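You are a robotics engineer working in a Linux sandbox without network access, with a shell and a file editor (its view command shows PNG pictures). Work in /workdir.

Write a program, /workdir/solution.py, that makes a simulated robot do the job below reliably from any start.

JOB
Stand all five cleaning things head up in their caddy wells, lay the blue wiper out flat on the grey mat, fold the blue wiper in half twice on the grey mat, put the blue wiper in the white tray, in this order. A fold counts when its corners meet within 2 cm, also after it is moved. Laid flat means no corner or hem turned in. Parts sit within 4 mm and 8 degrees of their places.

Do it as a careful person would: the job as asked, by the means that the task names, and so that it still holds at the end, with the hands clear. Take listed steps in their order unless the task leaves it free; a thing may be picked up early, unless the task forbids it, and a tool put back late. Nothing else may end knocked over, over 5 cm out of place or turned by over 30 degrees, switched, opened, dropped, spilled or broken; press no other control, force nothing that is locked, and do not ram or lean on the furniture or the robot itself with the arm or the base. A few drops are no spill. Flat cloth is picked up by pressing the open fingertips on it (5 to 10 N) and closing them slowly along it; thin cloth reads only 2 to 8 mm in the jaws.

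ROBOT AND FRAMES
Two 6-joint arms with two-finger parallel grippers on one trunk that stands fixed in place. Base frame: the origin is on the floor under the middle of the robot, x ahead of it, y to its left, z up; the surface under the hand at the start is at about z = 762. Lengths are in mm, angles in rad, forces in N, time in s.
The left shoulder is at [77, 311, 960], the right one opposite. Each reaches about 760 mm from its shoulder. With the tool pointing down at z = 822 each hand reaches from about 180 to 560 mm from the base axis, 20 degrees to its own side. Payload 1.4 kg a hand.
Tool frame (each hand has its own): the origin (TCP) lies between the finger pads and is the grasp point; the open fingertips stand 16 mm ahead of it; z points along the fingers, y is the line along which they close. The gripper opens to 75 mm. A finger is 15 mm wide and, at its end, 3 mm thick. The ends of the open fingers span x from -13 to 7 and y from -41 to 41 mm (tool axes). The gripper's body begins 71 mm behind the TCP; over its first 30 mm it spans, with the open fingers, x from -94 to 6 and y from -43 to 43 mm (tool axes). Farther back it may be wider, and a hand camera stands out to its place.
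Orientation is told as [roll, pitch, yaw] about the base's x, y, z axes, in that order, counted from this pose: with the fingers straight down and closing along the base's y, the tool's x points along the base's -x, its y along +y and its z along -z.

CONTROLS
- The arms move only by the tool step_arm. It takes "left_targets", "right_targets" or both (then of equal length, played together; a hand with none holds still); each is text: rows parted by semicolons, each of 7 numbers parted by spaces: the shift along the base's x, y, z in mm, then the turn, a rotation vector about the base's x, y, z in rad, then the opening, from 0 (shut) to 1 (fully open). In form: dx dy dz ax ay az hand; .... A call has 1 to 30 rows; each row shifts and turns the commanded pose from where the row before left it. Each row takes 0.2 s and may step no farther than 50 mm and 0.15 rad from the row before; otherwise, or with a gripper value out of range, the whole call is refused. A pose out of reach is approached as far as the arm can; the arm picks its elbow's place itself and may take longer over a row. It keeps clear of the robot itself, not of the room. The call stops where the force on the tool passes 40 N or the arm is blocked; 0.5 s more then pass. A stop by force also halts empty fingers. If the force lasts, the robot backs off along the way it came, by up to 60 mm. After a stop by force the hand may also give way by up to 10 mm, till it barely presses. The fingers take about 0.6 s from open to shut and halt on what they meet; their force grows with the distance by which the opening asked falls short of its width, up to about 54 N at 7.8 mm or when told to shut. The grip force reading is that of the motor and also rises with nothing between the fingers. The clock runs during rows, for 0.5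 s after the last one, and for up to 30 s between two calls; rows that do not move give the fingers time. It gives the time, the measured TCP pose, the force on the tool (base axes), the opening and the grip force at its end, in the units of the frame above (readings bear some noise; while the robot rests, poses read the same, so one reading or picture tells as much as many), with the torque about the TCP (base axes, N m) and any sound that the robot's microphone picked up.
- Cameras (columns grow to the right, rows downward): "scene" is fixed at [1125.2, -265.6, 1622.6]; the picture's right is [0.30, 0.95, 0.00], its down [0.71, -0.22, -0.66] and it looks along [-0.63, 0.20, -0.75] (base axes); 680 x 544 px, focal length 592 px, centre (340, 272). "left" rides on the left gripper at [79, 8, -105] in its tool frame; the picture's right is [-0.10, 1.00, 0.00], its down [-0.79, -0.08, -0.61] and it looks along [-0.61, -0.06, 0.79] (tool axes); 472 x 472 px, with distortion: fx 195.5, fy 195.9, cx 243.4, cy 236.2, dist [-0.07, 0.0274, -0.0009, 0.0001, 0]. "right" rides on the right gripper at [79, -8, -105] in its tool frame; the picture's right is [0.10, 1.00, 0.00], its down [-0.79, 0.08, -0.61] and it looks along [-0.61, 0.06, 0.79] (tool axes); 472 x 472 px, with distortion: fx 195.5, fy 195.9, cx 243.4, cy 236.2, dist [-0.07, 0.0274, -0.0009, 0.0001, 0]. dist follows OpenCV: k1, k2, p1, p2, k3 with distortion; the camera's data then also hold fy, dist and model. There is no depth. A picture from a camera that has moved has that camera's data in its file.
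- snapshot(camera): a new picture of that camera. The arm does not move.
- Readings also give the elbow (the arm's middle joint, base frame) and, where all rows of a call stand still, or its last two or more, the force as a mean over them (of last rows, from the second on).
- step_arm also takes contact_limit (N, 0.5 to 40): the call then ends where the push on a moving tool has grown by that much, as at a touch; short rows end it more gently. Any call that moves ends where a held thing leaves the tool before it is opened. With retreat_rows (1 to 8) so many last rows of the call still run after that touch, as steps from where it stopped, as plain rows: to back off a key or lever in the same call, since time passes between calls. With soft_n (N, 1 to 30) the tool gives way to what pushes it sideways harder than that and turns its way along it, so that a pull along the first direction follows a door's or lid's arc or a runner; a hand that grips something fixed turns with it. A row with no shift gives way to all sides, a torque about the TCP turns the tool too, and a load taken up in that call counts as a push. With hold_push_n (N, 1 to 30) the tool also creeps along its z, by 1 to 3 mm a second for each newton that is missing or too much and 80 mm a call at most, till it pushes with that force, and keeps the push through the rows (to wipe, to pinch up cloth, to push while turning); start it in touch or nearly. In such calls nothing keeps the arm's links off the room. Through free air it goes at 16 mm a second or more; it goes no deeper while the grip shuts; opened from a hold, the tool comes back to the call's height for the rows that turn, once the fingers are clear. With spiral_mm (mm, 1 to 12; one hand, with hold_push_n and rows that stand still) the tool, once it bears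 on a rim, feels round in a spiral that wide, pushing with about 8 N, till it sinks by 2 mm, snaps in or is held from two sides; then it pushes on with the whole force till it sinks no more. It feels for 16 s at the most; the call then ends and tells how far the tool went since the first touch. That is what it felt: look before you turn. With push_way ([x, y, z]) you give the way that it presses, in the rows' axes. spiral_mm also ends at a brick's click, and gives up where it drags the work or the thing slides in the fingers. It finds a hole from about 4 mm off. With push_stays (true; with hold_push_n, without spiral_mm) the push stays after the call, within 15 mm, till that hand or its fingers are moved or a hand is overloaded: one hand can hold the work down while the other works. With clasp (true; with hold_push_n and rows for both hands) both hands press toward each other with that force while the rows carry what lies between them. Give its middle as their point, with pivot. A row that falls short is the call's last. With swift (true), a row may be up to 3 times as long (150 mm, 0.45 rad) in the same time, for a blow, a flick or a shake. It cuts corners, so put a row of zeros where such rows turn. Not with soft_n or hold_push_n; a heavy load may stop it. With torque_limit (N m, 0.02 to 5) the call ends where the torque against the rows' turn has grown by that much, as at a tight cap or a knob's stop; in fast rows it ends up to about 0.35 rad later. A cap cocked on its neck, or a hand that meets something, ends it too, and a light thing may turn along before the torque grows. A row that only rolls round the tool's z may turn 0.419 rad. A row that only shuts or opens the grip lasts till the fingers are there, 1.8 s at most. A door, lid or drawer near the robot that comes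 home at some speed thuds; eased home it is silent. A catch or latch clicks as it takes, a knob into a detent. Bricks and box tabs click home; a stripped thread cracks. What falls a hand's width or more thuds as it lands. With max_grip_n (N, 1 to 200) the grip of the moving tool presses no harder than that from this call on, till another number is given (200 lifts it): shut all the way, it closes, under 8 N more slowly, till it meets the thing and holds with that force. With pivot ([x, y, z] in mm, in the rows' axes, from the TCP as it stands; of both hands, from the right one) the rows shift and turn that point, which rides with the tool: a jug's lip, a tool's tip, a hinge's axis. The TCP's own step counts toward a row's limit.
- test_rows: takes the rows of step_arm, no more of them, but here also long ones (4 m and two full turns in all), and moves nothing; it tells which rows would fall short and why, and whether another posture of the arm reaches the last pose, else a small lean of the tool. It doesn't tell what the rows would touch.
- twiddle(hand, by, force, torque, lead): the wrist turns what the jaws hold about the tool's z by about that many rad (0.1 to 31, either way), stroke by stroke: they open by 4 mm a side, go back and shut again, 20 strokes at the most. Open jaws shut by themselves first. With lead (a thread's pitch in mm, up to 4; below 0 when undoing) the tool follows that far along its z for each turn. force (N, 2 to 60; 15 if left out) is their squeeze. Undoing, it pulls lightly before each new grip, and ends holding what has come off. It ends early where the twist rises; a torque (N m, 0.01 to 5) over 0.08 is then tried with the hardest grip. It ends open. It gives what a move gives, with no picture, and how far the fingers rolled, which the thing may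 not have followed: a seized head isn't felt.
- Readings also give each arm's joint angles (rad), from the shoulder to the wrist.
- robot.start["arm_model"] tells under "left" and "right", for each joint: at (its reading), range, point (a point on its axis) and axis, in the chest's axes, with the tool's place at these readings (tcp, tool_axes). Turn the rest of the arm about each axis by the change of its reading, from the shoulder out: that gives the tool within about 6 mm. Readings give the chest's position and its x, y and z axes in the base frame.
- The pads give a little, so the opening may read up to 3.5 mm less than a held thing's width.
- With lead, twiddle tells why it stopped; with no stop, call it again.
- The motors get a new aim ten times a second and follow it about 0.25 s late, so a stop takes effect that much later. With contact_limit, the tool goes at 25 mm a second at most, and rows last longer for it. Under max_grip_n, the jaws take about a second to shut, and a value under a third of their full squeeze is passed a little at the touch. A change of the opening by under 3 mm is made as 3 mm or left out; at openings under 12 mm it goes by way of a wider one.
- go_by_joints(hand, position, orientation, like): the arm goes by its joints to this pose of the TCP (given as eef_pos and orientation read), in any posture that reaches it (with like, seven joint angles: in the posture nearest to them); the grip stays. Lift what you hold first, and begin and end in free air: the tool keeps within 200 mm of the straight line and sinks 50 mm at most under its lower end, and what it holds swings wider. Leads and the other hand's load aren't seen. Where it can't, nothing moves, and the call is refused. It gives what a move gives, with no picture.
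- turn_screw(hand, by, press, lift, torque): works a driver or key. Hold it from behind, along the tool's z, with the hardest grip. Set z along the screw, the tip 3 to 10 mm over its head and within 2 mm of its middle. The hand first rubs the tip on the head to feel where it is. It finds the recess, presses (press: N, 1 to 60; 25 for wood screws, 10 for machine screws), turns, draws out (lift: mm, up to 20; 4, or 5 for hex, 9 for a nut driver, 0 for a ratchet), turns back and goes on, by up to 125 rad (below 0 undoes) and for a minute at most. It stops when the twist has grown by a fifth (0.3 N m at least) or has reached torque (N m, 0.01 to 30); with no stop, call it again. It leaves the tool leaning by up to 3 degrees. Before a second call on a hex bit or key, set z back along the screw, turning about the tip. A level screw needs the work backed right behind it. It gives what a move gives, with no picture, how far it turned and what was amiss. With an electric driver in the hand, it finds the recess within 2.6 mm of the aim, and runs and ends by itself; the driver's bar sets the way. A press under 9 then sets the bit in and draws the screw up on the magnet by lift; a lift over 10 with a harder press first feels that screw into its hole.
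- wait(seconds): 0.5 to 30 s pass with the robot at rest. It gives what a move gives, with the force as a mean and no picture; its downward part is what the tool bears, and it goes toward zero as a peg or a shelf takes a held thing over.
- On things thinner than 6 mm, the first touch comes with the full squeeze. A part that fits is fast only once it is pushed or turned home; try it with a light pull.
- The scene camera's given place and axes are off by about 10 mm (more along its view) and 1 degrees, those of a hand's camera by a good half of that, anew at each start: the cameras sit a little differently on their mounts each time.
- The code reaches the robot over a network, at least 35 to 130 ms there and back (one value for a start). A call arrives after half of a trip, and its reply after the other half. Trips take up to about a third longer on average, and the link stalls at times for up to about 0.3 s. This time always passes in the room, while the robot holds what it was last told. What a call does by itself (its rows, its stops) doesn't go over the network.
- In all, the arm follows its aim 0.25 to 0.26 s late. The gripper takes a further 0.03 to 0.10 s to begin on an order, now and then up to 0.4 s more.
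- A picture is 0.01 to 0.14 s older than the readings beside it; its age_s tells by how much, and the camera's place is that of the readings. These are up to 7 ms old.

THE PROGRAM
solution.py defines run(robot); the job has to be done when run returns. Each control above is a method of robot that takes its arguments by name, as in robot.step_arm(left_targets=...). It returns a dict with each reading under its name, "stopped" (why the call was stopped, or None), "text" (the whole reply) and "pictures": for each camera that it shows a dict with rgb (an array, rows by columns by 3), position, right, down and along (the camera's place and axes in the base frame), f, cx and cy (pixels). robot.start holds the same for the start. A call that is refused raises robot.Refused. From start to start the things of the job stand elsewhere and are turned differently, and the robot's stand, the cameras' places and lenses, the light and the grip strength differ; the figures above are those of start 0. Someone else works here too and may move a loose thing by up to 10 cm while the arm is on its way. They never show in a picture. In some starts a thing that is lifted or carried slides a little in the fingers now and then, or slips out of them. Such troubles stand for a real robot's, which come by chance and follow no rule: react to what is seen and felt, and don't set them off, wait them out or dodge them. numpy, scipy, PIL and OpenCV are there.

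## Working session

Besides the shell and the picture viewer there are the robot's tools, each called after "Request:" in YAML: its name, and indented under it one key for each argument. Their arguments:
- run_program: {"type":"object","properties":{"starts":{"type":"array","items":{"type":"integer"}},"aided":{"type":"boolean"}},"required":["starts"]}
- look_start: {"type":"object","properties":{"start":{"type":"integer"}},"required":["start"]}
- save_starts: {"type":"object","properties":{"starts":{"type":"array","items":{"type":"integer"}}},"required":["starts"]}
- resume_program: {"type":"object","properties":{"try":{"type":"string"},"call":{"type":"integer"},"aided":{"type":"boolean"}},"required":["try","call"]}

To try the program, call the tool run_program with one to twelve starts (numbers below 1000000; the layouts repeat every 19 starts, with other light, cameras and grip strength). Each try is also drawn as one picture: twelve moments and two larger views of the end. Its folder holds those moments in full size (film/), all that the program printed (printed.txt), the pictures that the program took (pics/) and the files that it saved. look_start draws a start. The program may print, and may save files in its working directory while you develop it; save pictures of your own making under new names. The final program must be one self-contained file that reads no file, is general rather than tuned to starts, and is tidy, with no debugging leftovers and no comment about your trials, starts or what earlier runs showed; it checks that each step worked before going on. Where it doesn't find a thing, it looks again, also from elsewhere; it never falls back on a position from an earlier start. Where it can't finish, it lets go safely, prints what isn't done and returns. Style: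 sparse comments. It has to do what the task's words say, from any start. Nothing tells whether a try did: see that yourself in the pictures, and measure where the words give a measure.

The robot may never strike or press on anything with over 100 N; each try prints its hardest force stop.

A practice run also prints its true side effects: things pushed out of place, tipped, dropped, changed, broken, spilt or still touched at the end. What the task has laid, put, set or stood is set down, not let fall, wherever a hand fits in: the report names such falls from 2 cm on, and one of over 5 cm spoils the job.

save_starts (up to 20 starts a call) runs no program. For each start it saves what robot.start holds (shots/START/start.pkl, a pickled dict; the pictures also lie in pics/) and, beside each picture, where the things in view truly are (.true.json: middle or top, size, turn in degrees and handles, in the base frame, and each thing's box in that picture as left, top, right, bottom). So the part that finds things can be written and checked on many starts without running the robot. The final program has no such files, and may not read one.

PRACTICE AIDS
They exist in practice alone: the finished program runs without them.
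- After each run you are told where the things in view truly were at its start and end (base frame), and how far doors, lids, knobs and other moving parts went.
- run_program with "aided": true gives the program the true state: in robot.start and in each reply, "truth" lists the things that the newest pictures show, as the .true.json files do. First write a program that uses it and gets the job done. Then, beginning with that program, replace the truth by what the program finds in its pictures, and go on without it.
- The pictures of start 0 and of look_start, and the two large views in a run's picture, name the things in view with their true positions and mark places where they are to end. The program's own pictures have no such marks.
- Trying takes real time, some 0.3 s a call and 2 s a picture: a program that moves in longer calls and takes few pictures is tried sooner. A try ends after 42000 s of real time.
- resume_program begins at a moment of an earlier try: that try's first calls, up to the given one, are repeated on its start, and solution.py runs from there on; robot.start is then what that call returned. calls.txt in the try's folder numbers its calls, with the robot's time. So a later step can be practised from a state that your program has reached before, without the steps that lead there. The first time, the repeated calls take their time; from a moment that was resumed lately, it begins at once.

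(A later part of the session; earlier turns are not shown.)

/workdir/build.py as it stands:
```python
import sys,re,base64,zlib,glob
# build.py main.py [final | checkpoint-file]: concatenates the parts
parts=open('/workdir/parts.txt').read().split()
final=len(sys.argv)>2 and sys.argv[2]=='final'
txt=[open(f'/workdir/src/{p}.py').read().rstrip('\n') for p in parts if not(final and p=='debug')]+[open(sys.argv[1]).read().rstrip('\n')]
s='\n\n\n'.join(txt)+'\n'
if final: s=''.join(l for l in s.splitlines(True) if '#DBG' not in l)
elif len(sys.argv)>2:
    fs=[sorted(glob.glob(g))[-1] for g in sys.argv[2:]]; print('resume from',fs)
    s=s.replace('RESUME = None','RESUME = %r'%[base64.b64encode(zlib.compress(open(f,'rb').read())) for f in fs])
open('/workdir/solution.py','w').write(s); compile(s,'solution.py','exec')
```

View /workdir/v/a.png

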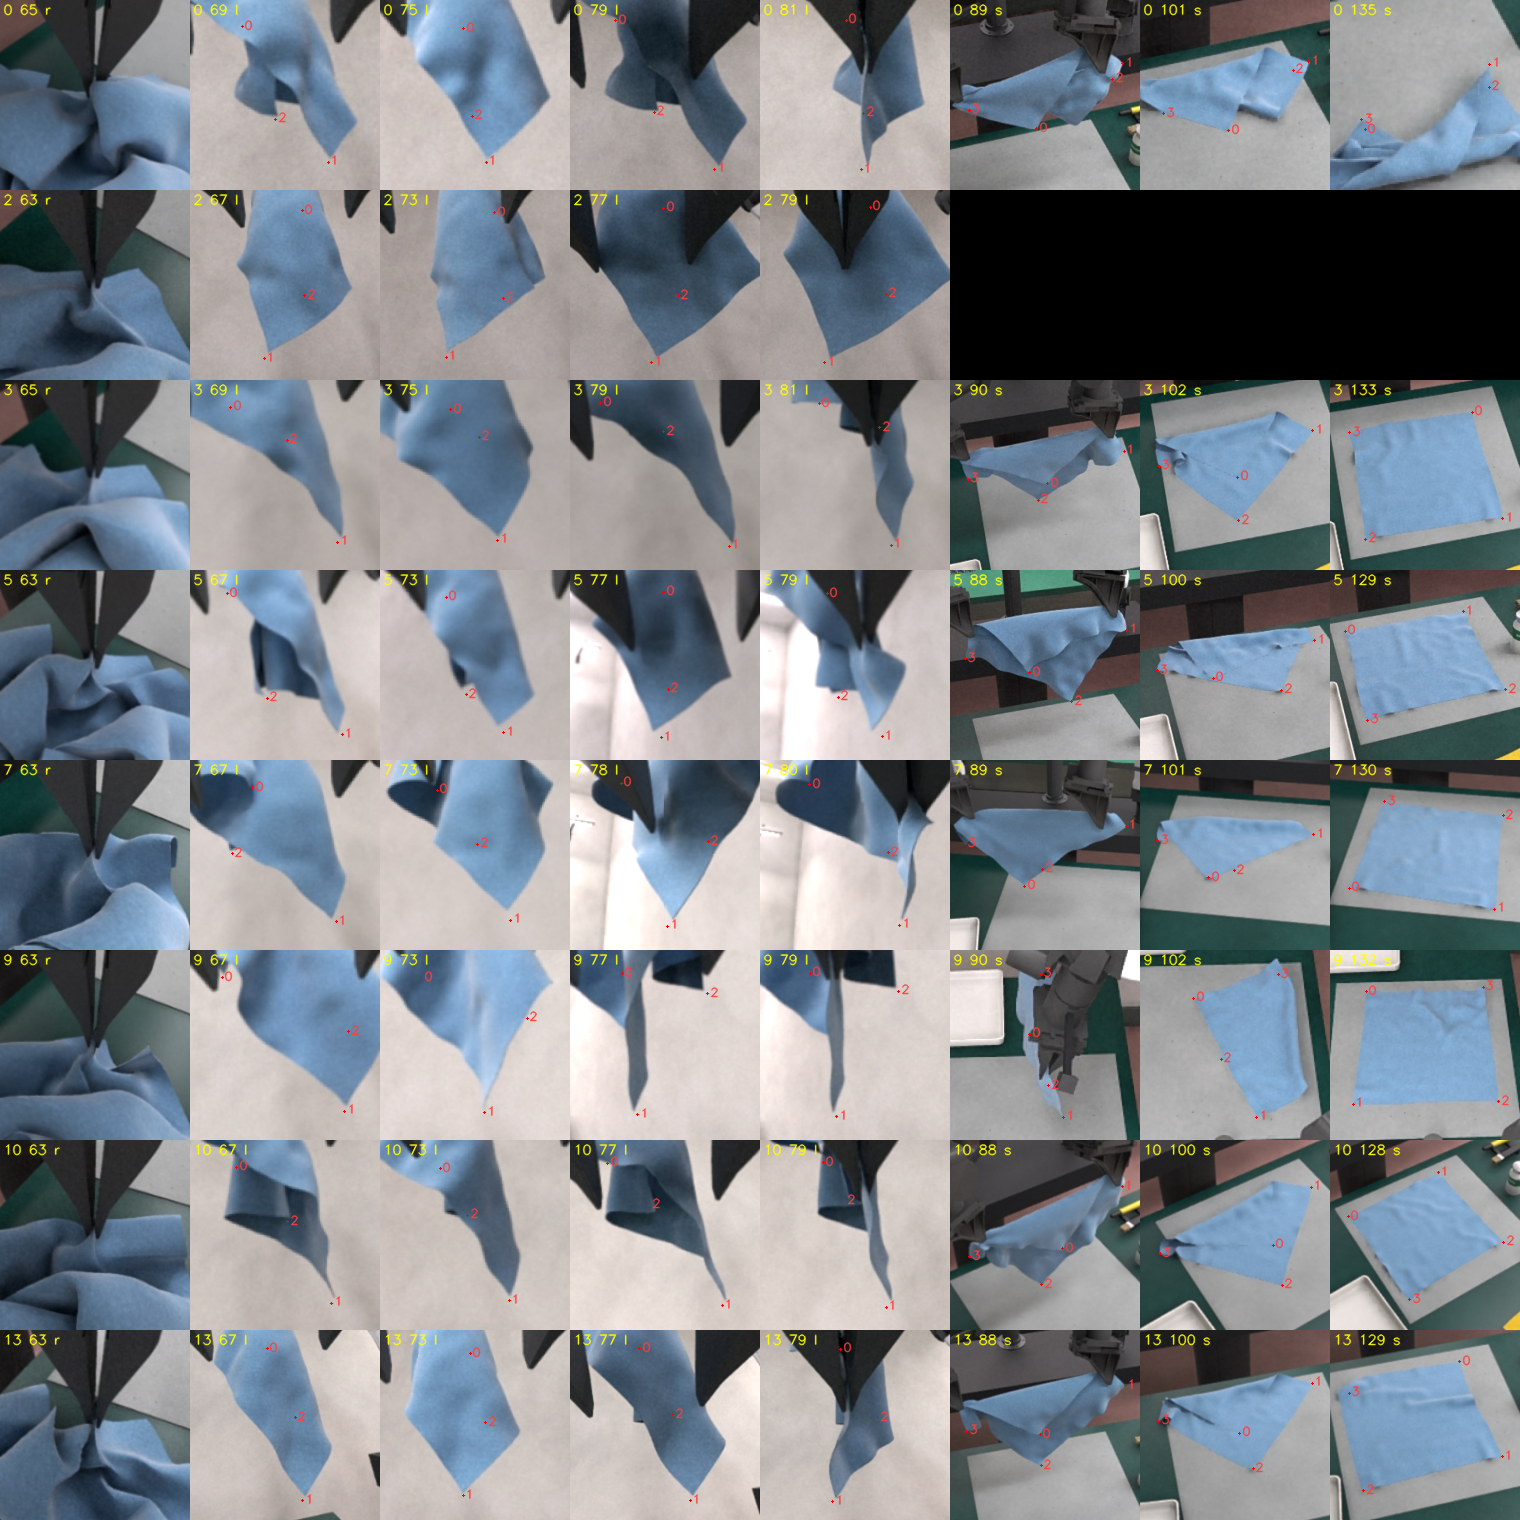

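```bash
cd /workdir; wc -l src/*.py; cat parts.txt; cat b.sh; cat exp_lib.py
```

```text
  143 src/arm.py
  115 src/cam.py
  507 src/cloth.py
   83 src/debug.py
   78 src/geom.py
   86 src/kin.py
   32 src/lab.py
   37 src/models.py
  261 src/rig.py
  167 src/shape.py
   95 src/sheet.py
   51 src/space.py
 1655 total
geom debug kin cam shape models arm space rig sheet cloth
#!/bin/bash
# b.sh "a.py b.py" [checkpoint glob]
cat /workdir/exp_lib.py $1 > /tmp/main.py; python3 /workdir/build.py /tmp/main.py "${@:2}"
def true_solids(rig):
    for t in rig.robot.start['truth']:
        n={'cleaning caddy':'caddy','white tray':'tray','cleaning gel bottle':'gel bottle'}.get(t['name'],t['name'])
        sh={**SHAPES,'caddy':CADDY,'tray':TRAY}.get(n)
        if n=='wiper tray': rig.solids['tray']=Body(TRAY,pose(fixed(rig,vec(*t['top'][:2],TABLE)),rot(np.radians(t['yaw'])*Z)))
        elif sh and n!='tray':
            R=rot(np.radians(t['yaw'])*Z)
            if t['tilt']>45: R=R@rot(np.pi/2*X)
            rig.solids[n]=Body(sh,pose(fixed(rig,np.array(t['centre']))-R[:,2]*t['size'][2]/2,R))
def setup(robot):
    if RESUME:
        rig,STATE['more']=restore(robot)
        if 'tray' not in rig.solids: true_solids(rig)
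        return rig
    rig=Rig(Spy(robot)); rig.find_mat(); true_solids(rig); STATE['more']={}
    rig.park(rig.left)
    for arm in (rig.right,rig.left):
        rig.calibrate(arm); e=arm.error
        log(arm.side,len(arm.sightings),len(arm.tips),np.degrees(e[:6]),e[6:9],np.degrees(e[9:12]),e[12:15],np.degrees(e[15:18]))
        rig.park(arm)
    checkpoint(rig,'cal')
    return rig
def run(robot):
    import traceback
    rig=setup(robot)
    try: main(rig)
    except Exception: log(traceback.format_exc()[-700:]); print('EXCEPTION')
    dump(rig)
```

```bash
cd /workdir; cat src/cloth.py
```

```text
SIDE = 294.0
# The fingertips close along `out`; with a share of 1 only the finger on that side travels.
Pinch = namedtuple("Pinch", "point out width share force tilt", defaults=(0.0, 8.5, 0.0))


def upright(yaw):
    return tool_pose((0, 0, 0), yaw)


def yaw_of(T):
    return bearing(level(T[:3, 1])) - np.pi / 2


class Wiper:
    """Spreads, folds and puts away the blue wiper."""

    def __init__(self, rig):
        self.rig, self.left, self.right = rig, rig.left, rig.right
        self.mat = rig.mat.pose[:3, 3]
        self.sideways = {arm: -arm.sign * np.pi / 2 for arm in (self.right, self.left)}
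        self.sheet, self.holds = None, {}
        self.random, self.doubt = np.random.default_rng(0), 0

    def survey(self, z=MAT_TOP):
        self.rig.park(*(arm for arm in self.rig.arms.values() if arm not in self.holds))
        STATE["tag"] = "survey"  #DBG
        self.sheet = Sheet(self.rig.look("scene"), [body for name, body in self.rig.solids.items() if name != "tray"], z)
        report(self)  #DBG
        return self.sheet

    def stances(self, arm, pinch, facing):
        """Ways for this hand to make the pinch, best first: cost and the poses above, at and after it."""
        found = []
        yaws = bearing(pinch.out) + vec(-1, 1) * np.pi / 2
        for yaw in yaws if facing is None else yaws[np.cos(yaws - facing) > 0]:
            for lean in (0, 0.1, -0.1, 0.2, -0.2, 0.3, -0.3, 0.4, -0.4, 0.5, 0.6, 0.7):
                T = at_tip(pinch.point, rot(pinch.tilt * np.cross(Z, pinch.out)) @ tool_pose((0, 0, 0), yaw, lean, yaw)[:3, :3])
                poses = np.array([shifted(T, 65 * Z), T, shifted(T, -pinch.out * pinch.share * pinch.width / 2)])
                if arm.reaches(poses, 0.08).all() and arm.reaches(arm.pushing(T, -pinch.force * Z), 0) and room(arm.balls(poses, pinch.width), self.rig.solids.values()).min() > 8:
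                    found.append((abs(lean) + 0.1 * abs(arm.joints_for(T)[5]), poses))
        return sorted(found, key=lambda stance: stance[0])

    def choose(self, pinches, yaws=None):
        options = [[(cost, arm, poses) for cost, poses in self.stances(arm, pinch, (yaws or {}).get(arm))] for arm, pinch in pinches.items()]
        holding = [arm.balls([arm.aim]) for arm in self.holds if arm not in pinches]
        for choice in sorted(itertools.product(*options), key=lambda choice: sum(option[0] for option in choice)):
            balls = [arm.balls(poses, 45) for _, arm, poses in choice] + holding
            if len(balls) == 1 or apart(*balls).min() > 22:
                return {arm: poses for _, arm, poses in choice}
        return None

    def approach(self, aim, arms, yaws):
        """Brings the hands over the places that aim(sheet) names, and corrects these by a look from there."""
        rig, wanted = self.rig, lambda: {arm: pinch for arm, pinch in aim(self.sheet).items() if arm in arms}
        pinches = wanted()
        poses = self.choose(pinches, yaws)
        for _ in range(3):
            if not poses:
                raise Trouble("the hands can't get at the blue wiper")
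            for arm, pinch in pinches.items():
                rig.travel(arm, poses[arm][0], pinch.width / 75)
            STATE["tag"] = "hover"  #DBG
            for arm, pinch in pinches.items():
                self.sheet.refine(rig.learn(arm), pinch.point)
            planned, pinches = pinches, wanted()
            log("refined", [pinches[arm].point - planned[arm].point for arm in pinches])  #DBG
            poses = self.choose(pinches, {arm: yaw_of(poses[arm][1]) for arm in poses})
            if poses and all(norm(pinches[arm].point - planned[arm].point) < 25 for arm in pinches):
                return pinches, poses
        raise Trouble("the blue wiper isn't where it was seen")

    def take(self, aim, yaws=None):
        arms = list(aim(self.sheet))
        for harder in range(3):
            pinches, poses = self.approach(aim, arms, yaws)
            self.pinch({arm: pinch._replace(force=pinch.force + harder) for arm, pinch in pinches.items()}, poses)
            arms = [arm for arm in arms if arm.gap < 0.5]
            if not arms:
                return
            for arm in arms:
                del self.holds[arm]
        raise Trouble("the fingers don't get hold of the blue wiper")

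    def lower(self, goals, height=12):
        """Comes down to just over the poses; gives how far each hand has to aim aside to get there."""
        above = {arm: shifted(goal, height * Z) for arm, goal in goals.items()}
        self.rig.move(above, 20)
        self.rig.settle(above, 2.0, 2)
        return {arm: level(tip_of(arm.aim) - tip_of(above[arm])) for arm in goals}

    def pinch(self, pinches, poses):
        rig, lags = self.rig, self.lower({arm: poses[arm][1] for arm in poses})
        pushes = {arm: [shifted(arm.pushing(T, -pinch.force * Z), lags[arm]) for T in [poses[arm][1], *between(*poses[arm][1:], 7)]]
                  for arm, pinch in pinches.items()}
        self.holds.update({arm: (pinches[arm], poses[arm][2]) for arm in poses})
        rig.move({arm: [shifted(poses[arm][1], lags[arm]), pushes[arm][0]] for arm in poses}, 8)
        STATE["tag"] = "pressed"; [(rig.look(arm.side), log("pressed", arm.side, arm.tip - pinches[arm].point, arm.force)) for arm in poses]  #DBG
        for rows in (7, 2, 2):
            closing = {arm: np.linspace(arm.opening, 0, rows + 1)[1:] for arm in poses}
            if rig.play({arm: path[-rows:] for arm, path in pushes.items()}, closing):
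                break
        rig.grip({arm: 0.0 for arm in poses})
        rig.move({arm: shifted(poses[arm][2], 25 * Z) for arm in poses}, 12)
        STATE["tag"] = "lifted"; [(rig.look(arm.side), log("lifted", arm.side, "GAP", arm.gap)) for arm in poses]  #DBG

    def check_holds(self):
        if any(arm.gap < 0.5 for arm in self.holds):
            raise Trouble("the fingers don't hold the blue wiper")

    def route(self, goals, speed=20, square=False, starts=None):
        return {arm: leaned(arm, path, square) for arm, path in self.rig.plan(goals, speed, starts).items()}

    def carry(self, goals, speed=20, square=False):
        paths = self.route(goals, speed, square)
        if not self.rig.allows(paths, -4):
            raise Trouble("there is no room to carry the blue wiper")
        if not self.rig.play(paths):
            raise Trouble("the arms were stopped with the blue wiper")
        self.check_holds()

    def first_allowed(self, options, square=False, margin=10):
        """The first of these lists of poses that the arms can follow."""
        for goals in options:
            if self.rig.allows(self.route(goals, 45, square, {arm: poses[0] for arm, poses in goals.items()}), margin):
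                return goals
        raise Trouble("there is no room to lay the blue wiper down")

    def unpinch(self, *arms):
        """Opens the fingers along the surface, which draws the pleat between them flat again."""
        rig, paths, openings = self.rig, {}, {}
        for arm in arms or self.holds:
            pinch, taken = self.holds[arm]
            out = unit(level(arm.aim[:3, :3] @ taken[:3, :3].T @ pinch.out))
            down = shifted(arm.aim, (pinch.point[2] - tip_of(arm.aim)[2]) * Z)
            paths[arm] = [arm.pushing(shifted(down, out * pinch.share * pinch.width * k / 16), -4 * Z) for k in (0, 0, *range(9))]
            openings[arm] = np.r_[0, 0, np.linspace(0, pinch.width / 75, 9)]
        rig.play(paths, openings)
        STATE["tag"] = "opened"; [rig.look(arm.side) for arm in paths]  #DBG
        self.withdraw(*paths)

    def withdraw(self, *arms):
        openings = {arm: np.maximum(arm.opening, (0, 0, 0.3, 0.6)) for arm in arms}
        self.rig.play({arm: leaned(arm, between(arm.aim, shifted(arm.aim, 60 * Z), 4)) for arm in arms}, openings)
        for arm in arms:
            del self.holds[arm]

    def let_go(self):
        """Leaves the wiper to one hand, which lays it down over the mat."""
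        rig, arms = self.rig, sorted(self.holds, key=lambda arm: (arm.gap > 0.5, -arm.sign))
        for arm in arms:
            if arm is arms[-1] and arm.gap > 0.5 and arm.tip[2] > MAT_TOP + 40:
                spots = (vec(0, -30, max(arm.tip[2] - MAT_TOP, 200)), vec(-20, 60, 60), vec(-30, 130, 12))
                rig.play(self.route({arm: [at_tip(self.place() + spot * vec(1, arm.sign, 1), upright(0)) for spot in spots]}, 25))
            rig.grip({arm: 0.5}, 3)
            rig.play(self.route({arm: shifted(arm.aim, vec(0, 30 * arm.sign, 50))}, 15))
            del self.holds[arm]
            rig.park(arm)

    def tighten(self, square, slack=14):
        """Moves the hands apart until the cloth between them is taut; gives their distance."""
        for _ in range(14):
            way = unit(level(self.left.tip - self.right.tip))
            self.carry({arm: shifted(arm.aim, way * arm.sign * 8) for arm in self.holds}, square=square)
            span = norm(self.left.tip - self.right.tip)
            if norm(tip_of(self.left.aim) - tip_of(self.right.aim)) - span > slack:
                break
        log("span %.0f" % span, self.left.force, self.right.force)  #DBG
        return span

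    @staticmethod
    def along_edge(sheet, corner):
        """A pinch on the edge, a little way counter-clockwise from a corner."""
        along = unit(sheet.ring[(corner.index + 45) % len(sheet.ring)] - corner.point)
        inward = np.cross(Z, along)
        return Pinch(sheet.edge_point(corner.point + 75 * along, -inward) + 16 * inward, -along, 54)

    def hang_up(self):
        """Lifts the wiper high with the right hand, by its edge, so that no corner is crushed."""
        arm = self.right
        for tip in sorted(self.sheet.corners, key=lambda corner: 25 * corner.angle - corner.point[1] + self.random.normal(0, self.doubt)):
            pinch = self.along_edge(self.sheet, tip)
            yaws = {arm: bearing(np.cross(Z, pinch.out))}
            if self.choose({arm: pinch}, yaws):
                break
        judge(self, "drag", tip.point)  #DBG
        self.take(lambda sheet: {arm: self.along_edge(sheet, sheet.corner_near(tip.point))}, yaws)
        yaw, top = yaw_of(arm.aim), vec(440, -150, MAT_TOP + 480)
        self.carry({arm: [shifted(arm.aim, 100 * Z), at_tip((arm.tip + top) / 2 + 80 * Z, upright(wrap(yaw) / 2)), at_tip(top, upright(0.4))]}, 30)

    def hanging(self, view, centre):
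        """The hanging wiper's picture, cast on an upright plane through this point; and that plane's level axis."""
        across = unit(np.cross(centre - view.eye, Z))
        heights, runs = np.arange(MAT_TOP + 40, self.right.tip[2] - 90, 2.0), np.arange(-130, 131, 2.0)
        grid = level(centre) + heights[:, None, None] * Z + runs[:, None] * across
        labels, count = ndimage.label(view.evidence(grid, "wiper")[0] > 0.5)
        if not count:
            raise Trouble("the hanging wiper isn't in sight")
        return grid[labels == 1 + np.bincount(labels.ravel())[1:].argmax()], across

    def lowest(self, views, guess):
        """Where the views' rays through the wiper's lowest point meet, and by how much they miss."""
        rays = []
        for view in views:
            points = self.hanging(view, guess)[0]
            rays.append(unit(points[points[:, 2] < points[:, 2].min() + 5].mean(0) - view.eye))
        asides = [np.eye(3) - np.outer(ray, ray) for ray in rays]
        tip = np.linalg.solve(sum(asides) + 0.003 * np.eye(3), sum(aside @ view.eye for aside, view in zip(asides, views)) + 0.003 * guess)
        return tip, max(norm(aside @ (tip - view.eye)) for aside, view in zip(asides, views))

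    def section(self, views, point):
        """The middle, the length and the heading of the wiper's level section near this point."""
        axes, ends = [], []
        for view in views:
            points, across = self.hanging(view, point)
            runs = (points[np.abs(points[:, 2] - point[2]) < 4] - point) @ across
            if not len(runs):
                raise Trouble("the hanging wiper isn't in sight")
            axes.append(across[:2])
            ends.append((runs.min(), runs.max()))
        middle = np.linalg.lstsq(np.r_[axes, 0.2 * np.eye(2)], np.r_[np.mean(ends, 1), 0, 0], rcond=None)[0]
        widths = np.ptp(ends, axis=1)
        chords = [(length, way) for length in range(50, 101, 10) for way in np.arange(-2.7, 0.4, 0.1)]
        length, way = min(chords, key=lambda chord: norm(np.hypot(chord[0] * (axes @ heading(chord[1])[:2]), 22) - widths) + abs(chord[0] - 75) / 5)
        log("NOTE section", widths.round(), middle.round(), length, round(way, 1))  #DBG
        return point + vec(*middle, 0), length, way

    def catch(self):
        """Takes the hanging wiper in the left hand, by its edge just above the lowest corner."""
        rig, arm, views, tip = self.rig, self.left, [], self.right.tip - 300 * Z
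        facing = lambda point, way, back: at_tip(point - back * heading(way), tool_pose((0, 0, 0), way, 1.4, way)[:3, :3])
        STATE["tag"] = "air"  #DBG
        for way in (-1.7, -0.5, -1.1):
            rig.travel(arm, facing(tip + 60 * Z, way, 125), 1.0)
            rig.wait(0.5)
            views.append(rig.look(arm.side))
            tip, miss = self.lowest(views, tip)
        rig.look("scene"); log("NOTE tip", (tip - self.right.tip).round(), "miss %.0f" % miss, (own_corners(rig) - tip).round().astype(int).tolist())  #DBG
        middle, length, way = self.section(views, tip + 48 * Z)
        edge = middle - (length / 2 - 20) * heading(way)
        way = np.clip(way, -1.7, -0.6)
        rig.travel(arm, facing(edge, way, 70))
        rig.settle({arm: facing(edge, way, 70)}, 3, 1)
        rig.move({arm: shifted(arm.aim, 70 * heading(way))}, 14)
        rig.look(arm.side)  #DBG
        rig.grip({arm: 0.0}, 6)
        rig.look(arm.side); log("NOTE caught", arm.gap, (own_corners(rig) - arm.tip).round().astype(int).tolist() if rig.look("scene") else "")  #DBG
        self.holds[arm] = None
        self.check_holds()

    def lay(self, way, yaws, square, aside=(0, 0)):
        """Hangs the wiper taut between the hands and draws it down on the mat, going ahead (1) or back (-1)."""
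        def poses(spots, span):
            splays = [np.interp(spot[2] - MAT_TOP, (40, 250), (0, 0.25)) for spot in spots]
            return {arm: [at_tip(spot + arm.sign * span / 2 * Y, rot(-arm.sign * splay * X) @ upright(yaws[arm])[:3, :3])
                          for spot, splay in zip(spots, splays)] for arm in yaws}

        span, middle = norm(self.left.tip - self.right.tip), vec(400, self.mat[1] - 15, MAT_TOP)
        rises = (poses([middle + vec(dx, 0, z), middle + 320 * Z], span) for z in (200, 120) for dx in (0, 50, -50))
        rise = self.first_allowed(({arm: [arm.aim, shifted(arm.aim, 50 * Z), *path] for arm, path in rise.items()} for rise in rises), square, 0)
        self.carry(rise, 25, square)
        span = self.tighten(square)
        STATE["tag"] = "hang"; self.rig.look("scene")  #DBG
< truncated lines 263-265 >
...lays = self.first_allowed((poses([self.place(dx, dy) + vec(*aside, 0) + vec(way * (SIDE / 2 - 10 - back), 0, z) for back, z in steps(drag)], span)
                                   for drag in (100, 80, 60) for dx, dy in shifts), square, 5)
        self.carry(lays, 20, square)
        STATE["tag"] = "down"; self.rig.look("scene")  #DBG

    def place(self, dx=0, dy=0):
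        """Where on the mat the wiper is to lie: within easy reach, and away from the caddy."""
        caddy = self.rig.solids["caddy"]
        crowded = caddy.gap(self.mat + np.outer(np.linspace(-150, 150, 7), X) + vec(0, SIDE / 2, 10)).min() < 110
        return self.mat + vec(np.clip(430 - self.mat[0], -15, 15) + dx, (-28 if crowded else np.clip(-self.mat[1], -12, 12)) + dy, 0)

    def pair(self, first, second):
        """Pinches at two points that close along the line between them."""
        right, left = sorted((first, second), key=lambda point: point[1])
        share = np.clip((norm(left - right) - 165) / 45, 0, 1)
        return {self.right: Pinch(right, unit(right - left), 45, share), self.left: Pinch(left, unit(left - right), 45, share)}

    def at_hem(self, sheet, first, second):
        """Pinches on the edge between two corners, which follow each other counter-clockwise."""
        first, second = (sheet.corner_near(point).point for point in (first, second))
        along = unit(second - first)
        edges = [sheet.edge_point(point, np.cross(along, Z)) for point in (first + 31 * along, second - 31 * along)]
        return self.pair(*(edge + 11 * np.cross(Z, along) for edge in edges))

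    def hems(self, trailed, doubled):
        """Pairs of corners that may be the ends of a hem, the likeliest first. What trailed farthest is a true corner."""
        sheet, found = self.sheet, []
        for a, b in itertools.permutations(sheet.corners, 2):
            along, edge = b.point - a.point, sheet.stretch(a.index, b.index)
            bulge = np.cross(edge - a.point, unit(along))[:, 2]
            if 200 < norm(along) < SIDE + 30 and len(edge) * sheet.CELL < 1.4 * norm(along) and abs(unit(along)[1]) > 0.4:
                lags = (sheet.ring @ trailed).max() - np.array([a.point, b.point]) @ trailed
                cost = (abs(norm(along) - SIDE) / 50 + bulge.max() / 15 - bulge.min() / 40 + lags.min() / 30 + lags.max() / 200
                        + sum(max(0, abs(corner.angle - 1.55) - 0.15) for corner in (a, b)) * 2 + doubled * (along[0] < 0))
                found.append((cost, a.point, b.point))
        return sorted(found, key=lambda hem: hem[0])

    def on_mat(self, margin=0):
        return (np.abs(apply(inv(self.rig.mat.pose), self.sheet.ring)[:, :2]) < MAT_HALF - margin).all()

    def nearer_first(self, point):
        return sorted(self.rig.arms.values(), key=lambda arm: -arm.sign * point[1])

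    def examine(self, corners):
        """Improves the outline round these corners by a close look at each."""
        rig = self.rig
        for corner in sorted(corners, key=lambda corner: -corner[0]):
            arm = self.nearer_first(corner)[0]
            far = corner[0] > self.sheet.middle[0]
            goals = (leaned(arm, at_tip(corner + vec(-20 if far else 75, 0, z), upright(0)))[0] for z in (60, 100, 140))
            goal = next((goal for goal in goals if room(arm.balls([goal], 75), rig.solids.values()).min() > 12), None)
            if goal is not None:
                if apart(arm.balls([goal], 75), rig.other(arm).balls([rig.other(arm).aim])).min() < 60:
                    rig.park(rig.other(arm))
                rig.travel(arm, goal, 1.0)
                STATE["tag"] = "examine"  #DBG
                self.sheet.refine(rig.learn(arm), corner, 130)

    def stance(self, pinch, arms):
        return next(((arm, stances[0][1]) for arm in arms if (stances := self.stances(arm, pinch, None))), (None, None))

    def iron(self, corner, out, reach):
        """Pins the cloth with one finger, sweeps a turned-up corner outward with the other and presses it down."""
        rig, width, tilt = self.rig, min(75, reach - 6), 0.15
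        pinch = Pinch(corner - (reach - width / 2 - 9) * out, out, width, 1 + 18 / width, 4, -tilt)
        arm, poses = self.stance(pinch, self.nearer_first(corner))
        if not arm:
            return
        _, end, begin = poses
        rig.park(rig.other(arm))
        rig.travel(arm, leaned(arm, shifted(begin, 65 * Z))[0], 0.0)
        STATE["tag"] = "hover"; rig.look(arm.side)  #DBG
        lag = self.lower({arm: begin}, 25)[arm]
        swept = shifted(end, width / 2 * tilt * Z)
        flat = at_tip(tip_of(end), rot((tilt + 0.03) * np.cross(Z, out)) @ end[:3, :3])
        pushes = [arm.pushing(T, -pinch.force * Z) for T in [begin, begin, *between(begin, swept, 8), *between(swept, flat, 3), flat, flat]]
        path = np.array([shifted(T, lag) for T in [*between(shifted(begin, 25 * Z), begin, 3), *pushes]])
        rig.play({arm: leaned(arm, path, True, 0.02)}, {arm: np.r_[[0] * 4, np.linspace(0, 1, 9), [1] * 5] * width / 75})
        STATE["tag"] = "opened"; rig.look(arm.side); log("ironed", arm.tip - tip_of(flat), arm.force)  #DBG
        rig.play(self.route({arm: shifted(arm.aim, 65 * Z)}, 15))

    def flaws(self):
        """How far the spread wiper is from flat: in size, along its hems, and at each corner as seen from two sides."""
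        blunt = self.sheet.misfit(SIDE, SIDE)[2]
        self.examine(self.sheet.quad())
        size, stray, closer = self.sheet.misfit(SIDE, SIDE)
        log("NOTE flaws", round(size), round(stray), blunt.round(), closer.round(), "true", miss_of(self))  #DBG
        return size, stray, np.sort([blunt, closer], 0)

    def across(self, sheet, share):
        """Pinches on the left and right hems, this share of the way from the near corners to the far ones."""
        corners, pinches = sheet.quad(), {}
        for arm, near, far in ((self.right, *corners[:2]), (self.left, *corners[:1:-1])):
            along = unit(far - near)
            out = arm.sign * np.cross(Z, along)
            pinches[arm] = Pinch(sheet.edge_point(near + share * (far - near), out) - 12 * out, along, 42)
        return pinches

    def lay_doubled(self, yaws, drop, span, middle):
        """Hangs the wiper taut from a line between the hands and lays it down doubled along that line, which comes to lie nearest."""
        def poses(spots, span):
            tilts = [np.interp(spot[2] - MAT_TOP, (30, 120), (0.7, 0)) for spot in spots]
            return {arm: [at_tip(spot + arm.sign * span / 2 * Y, rot(-tilt * Y) @ tool_pose((0, 0, 0), yaw, 0.3 * (yaws is self.sideways), yaw)[:3, :3])
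                          for spot, tilt in zip(spots, tilts)] for arm, yaw in yaws.items()}

        def lay(drag, end):
            steps = ((drop + drag, drop + 5), (drop + drag - 80, drop - 24), (drag - 35, 40), (drag - 70, 20), (0, 7))
            paths = poses([end + vec(back, 0, z) for back, z in steps], span)
            return {arm: [*path, shifted(path[-1], vec(0, 45 * arm.sign, 7))] for arm, path in paths.items()}

        self.carry(poses([middle], span), 20)
        span = self.tighten(False) + 5
        STATE["tag"] = "hang"; self.rig.look("scene"); [self.rig.look(a.side) for a in yaws]  #DBG
        end = vec(max(self.mat[0] - 170, 315), min(self.place()[1], self.mat[1] - np.clip(self.mat[1] / 2, -12, 42)), MAT_TOP)
        paths = self.first_allowed((lay(drag, end + vec(dx, dy, 0)) for drag in (110, 95, 80, 60) for dx in (0, 15, 30, 50) for dy in (0, 15, -10, 30, -30, 55, -55)), False, 4)
        self.carry({arm: path[:-1] for arm, path in paths.items()}, 18)
        STATE["tag"] = "down"; self.rig.look("scene"); [self.rig.look(a.side) for a in yaws]  #DBG
        self.rig.play(self.route({arm: [arm.aim, path[-1]] for arm, path in paths.items()}, 8), dict.fromkeys(paths, 0.2))
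        self.withdraw(*yaws)

    def lay_ridge(self, share):
        self.take(lambda sheet: self.across(sheet, share), self.sideways)
        self.lay_doubled(self.sideways, share * SIDE, norm(self.left.tip - self.right.tip), level(self.left.tip + self.right.tip) / 2 + (MAT_TOP + share * SIDE + 10) * Z)

    def lay_slanting(self):
        """Doubles the wiper along a line beside its diagonal, which leaves one whole hem bare."""
        self.hang_up()
        self.catch()
        self.lay_doubled({self.right: -1.2, self.left: -np.pi / 2}, 245, norm(self.left.tip - self.right.tip) - 20, vec(440, self.mat[1] / 2 - 20, MAT_TOP + 290))

    def fold_over(self):
        """Scoops up both layers at one end of the strip and carries them over to the other end."""
        rig, arm, width = self.rig, self.right, 56

        def end_of(sheet, side):
            corners = sheet.quad()
            (near, far), out = corners[:1:-1] if side > 0 else corners[:2], side * unit(corners[2:].sum(0) - corners[:2].sum(0))
            return sheet.edge_point(far + 63 * unit(near - far), out), out

        def scoop(sheet, turn):
            edge, out = end_of(sheet, 1)
            return {arm: Pinch(edge - (width / 2 - 8) * rot(turn * Z) @ out, rot(turn * Z) @ out, width, 1, 10, 0.05)}

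        def arc(tilt, R):
            (edge, out), (goal, _) = end_of(self.sheet, 1), end_of(self.sheet, -1)
            span, way = norm(goal - edge) - 42, unit(goal - edge)
            steps = ((55, 50, 0), (90, 75, 0.1), (span / 2 + 25, 88, 0.5), (span - 50, 65, 0.9), (span - 20, 48, 1), (span, 30, 1))
            path = [at_tip(edge + run * way + z * Z, rot(share * tilt * np.cross(Z, way)) @ R) for run, z, share in steps]
            opened = shifted(path[-1], 25 * path[-1][:3, 1] * np.sign(path[-1][2, 1]))
            return [*path, opened, shifted(opened, -45 * opened[:3, 2])]

        turn = next((turn for turn in (0, 0.15) if len(self.stances(arm, scoop(self.sheet, turn)[arm], 0.0)) > 1), 0.3)
        self.take(lambda sheet: scoop(sheet, turn), {arm: 0.0})
        *path, opened, back = self.first_allowed({arm: arc(tilt, self.holds[arm][1][:3, :3])} for tilt in (1.15, 1.0, 0.85, 0.7, 0.5))[arm]
        self.carry({arm: path}, 15)
        STATE["tag"] = "sc down"; rig.look("scene"); rig.look(arm.side); log("NOTE", arm.side[0], "tilt %.2f" % np.arcsin(abs(arm.pose[2, 1])), arm.tip - tip_of(path[-1]))  #DBG
        rig.play({arm: leaned(arm, between(path[-1], opened, 5))}, {arm: np.linspace(0, 50 / 75, 6)[1:]})
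        rig.play(self.route({arm: back}, 10))
        self.withdraw(arm)

    def pat(self, point, out):
        """Presses a curled edge outward and down."""
        pinch = Pinch(point, np.cross(Z, out), 0, 0, 9)
        arm, poses = self.stance(pinch, self.nearer_first(point))
        if arm:
            self.rig.travel(arm, leaned(arm, shifted(poses[0], -25 * out))[0], 0.0)
            down = [shifted(poses[1], 28 * Z - 18 * out), shifted(poses[1], 13 * Z - 5 * out), shifted(poses[1], 4 * Z)]
            self.rig.play({arm: self.rig.plan({arm: down}, 10)[arm] + [arm.pushing(poses[1], (0, 0, -pinch.force))] * 7})
            self.rig.play(self.route({arm: poses[0]}, 12))

    def put_away(self):
        """Squeezes the stack of corners, which keeps them together, and trails the packet into the tray."""
        rig, arm, tray, depth = self.rig, self.right, self.rig.solids["tray"].pose, 30

        def squeeze(sheet):
            corner = sheet.quad()[1]
            out = unit(corner - sheet.middle)
            return {arm: Pinch(corner - depth * out, np.cross(Z, out), 75)}

        out = unit(self.sheet.quad()[1] - self.sheet.middle)
        self.take(squeeze, {arm: bearing(out)})
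        start, floor = tip_of(self.holds[arm][1]), vec(*tray[:2, 3], TABLE + 4)
        at = lambda point, way: at_tip(point, upright(bearing(way)))
        rise = [at(start + 70 * Z - 25 * out, out), at(start + 215 * Z - 110 * out, out)]
        ways = sorted((heading(bearing(tray[:3, 0]) + k * np.pi / 4) for k in (1, 3, 5, 7)), key=lambda way: -way @ out)
        steps = ((170, 215), (160, 170), (90, 100), (30, 35), (0, 6))
        near = unit(level(arm.chain.base - floor))
        self.carry(self.first_allowed(({arm: [arm.aim, *rise] + [at(floor + nearer * near + (SIDE / 8 ** 0.5 - depth - back) * way + z * Z, way) for back, z in steps]}
                                       for nearer in (0, 12, 24) for way in ways), False, 0), 18)
        STATE["tag"] = "down"; rig.look("scene"); rig.look(arm.side)  #DBG
        rig.grip({arm: 0.8}, 4)
        self.withdraw(arm)

    def lay_square(self, trailed, doubled):
        """Lays the wiper by the hem that trailed; gives the side that trails now."""
        log("hems", [(round(float(h[0]), 1), h[1][:2], h[2][:2]) for h in self.hems(trailed, doubled)[:3]])  #DBG
        yaws = {self.right: 0.0, self.left: 0.0}
        for _, first, second in self.hems(trailed, doubled):
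            if self.choose(self.at_hem(self.sheet, first, second), yaws):
                judge(self, "hem", first, second)  #DBG
                self.take(lambda sheet: self.at_hem(sheet, first, second), yaws)
                way = np.sign(second[1] - first[1])
                self.lay(way, yaws, True)
                self.unpinch()
                return -way * X
        return None

    def tidy(self):
        """Irons curled corners; tells whether the wiper then lies flat, and whether a corner is turned under."""
        size, stray, (least, most) = self.flaws()
        if most.max() > 9:
            for corner, blunt in zip(self.sheet.quad(), most):
                if blunt > 9:
                    self.iron(corner, unit(corner - self.sheet.middle), np.clip(2 * blunt + 15, 52, 81))
            self.survey()
            size, stray, (least, most) = self.flaws()
        under = least.max() > 10 or most.max() > 17
        return size < 11 and stray < 9 and not under and self.on_mat(), under

    def spread(self, trailed=None, lays=0):
        for _ in range(STATE.get("steps", 10)):
            try:
                self.survey()
                checkpoint(self.rig, "spread", trailed=trailed, lays=lays)  #DBG
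                fresh = trailed is not None and trailed[0] > 0
                flat, under = self.tidy() if fresh and max(self.sheet.misfit(SIDE, SIDE)[:2]) < 22 else (False, False)
                if flat:
                    return
                if under and self.choose(self.across(self.sheet, 0.69), self.sideways):
                    self.lay_ridge(0.69)
                    trailed, lays = X, 0
                elif trailed is None or lays > 3:
                    self.lay_slanting()
                    trailed, lays = X, 0
                else:
                    trailed, lays = self.lay_square(trailed, not lays), lays + 1
            except Trouble as trouble:
                log("TROUBLE", trouble, why())  #DBG
                trailed = None if self.holds else trailed
                self.let_go()
            self.doubt = 60
        self.survey()
        raise Trouble("the blue wiper could not be laid flat")
```

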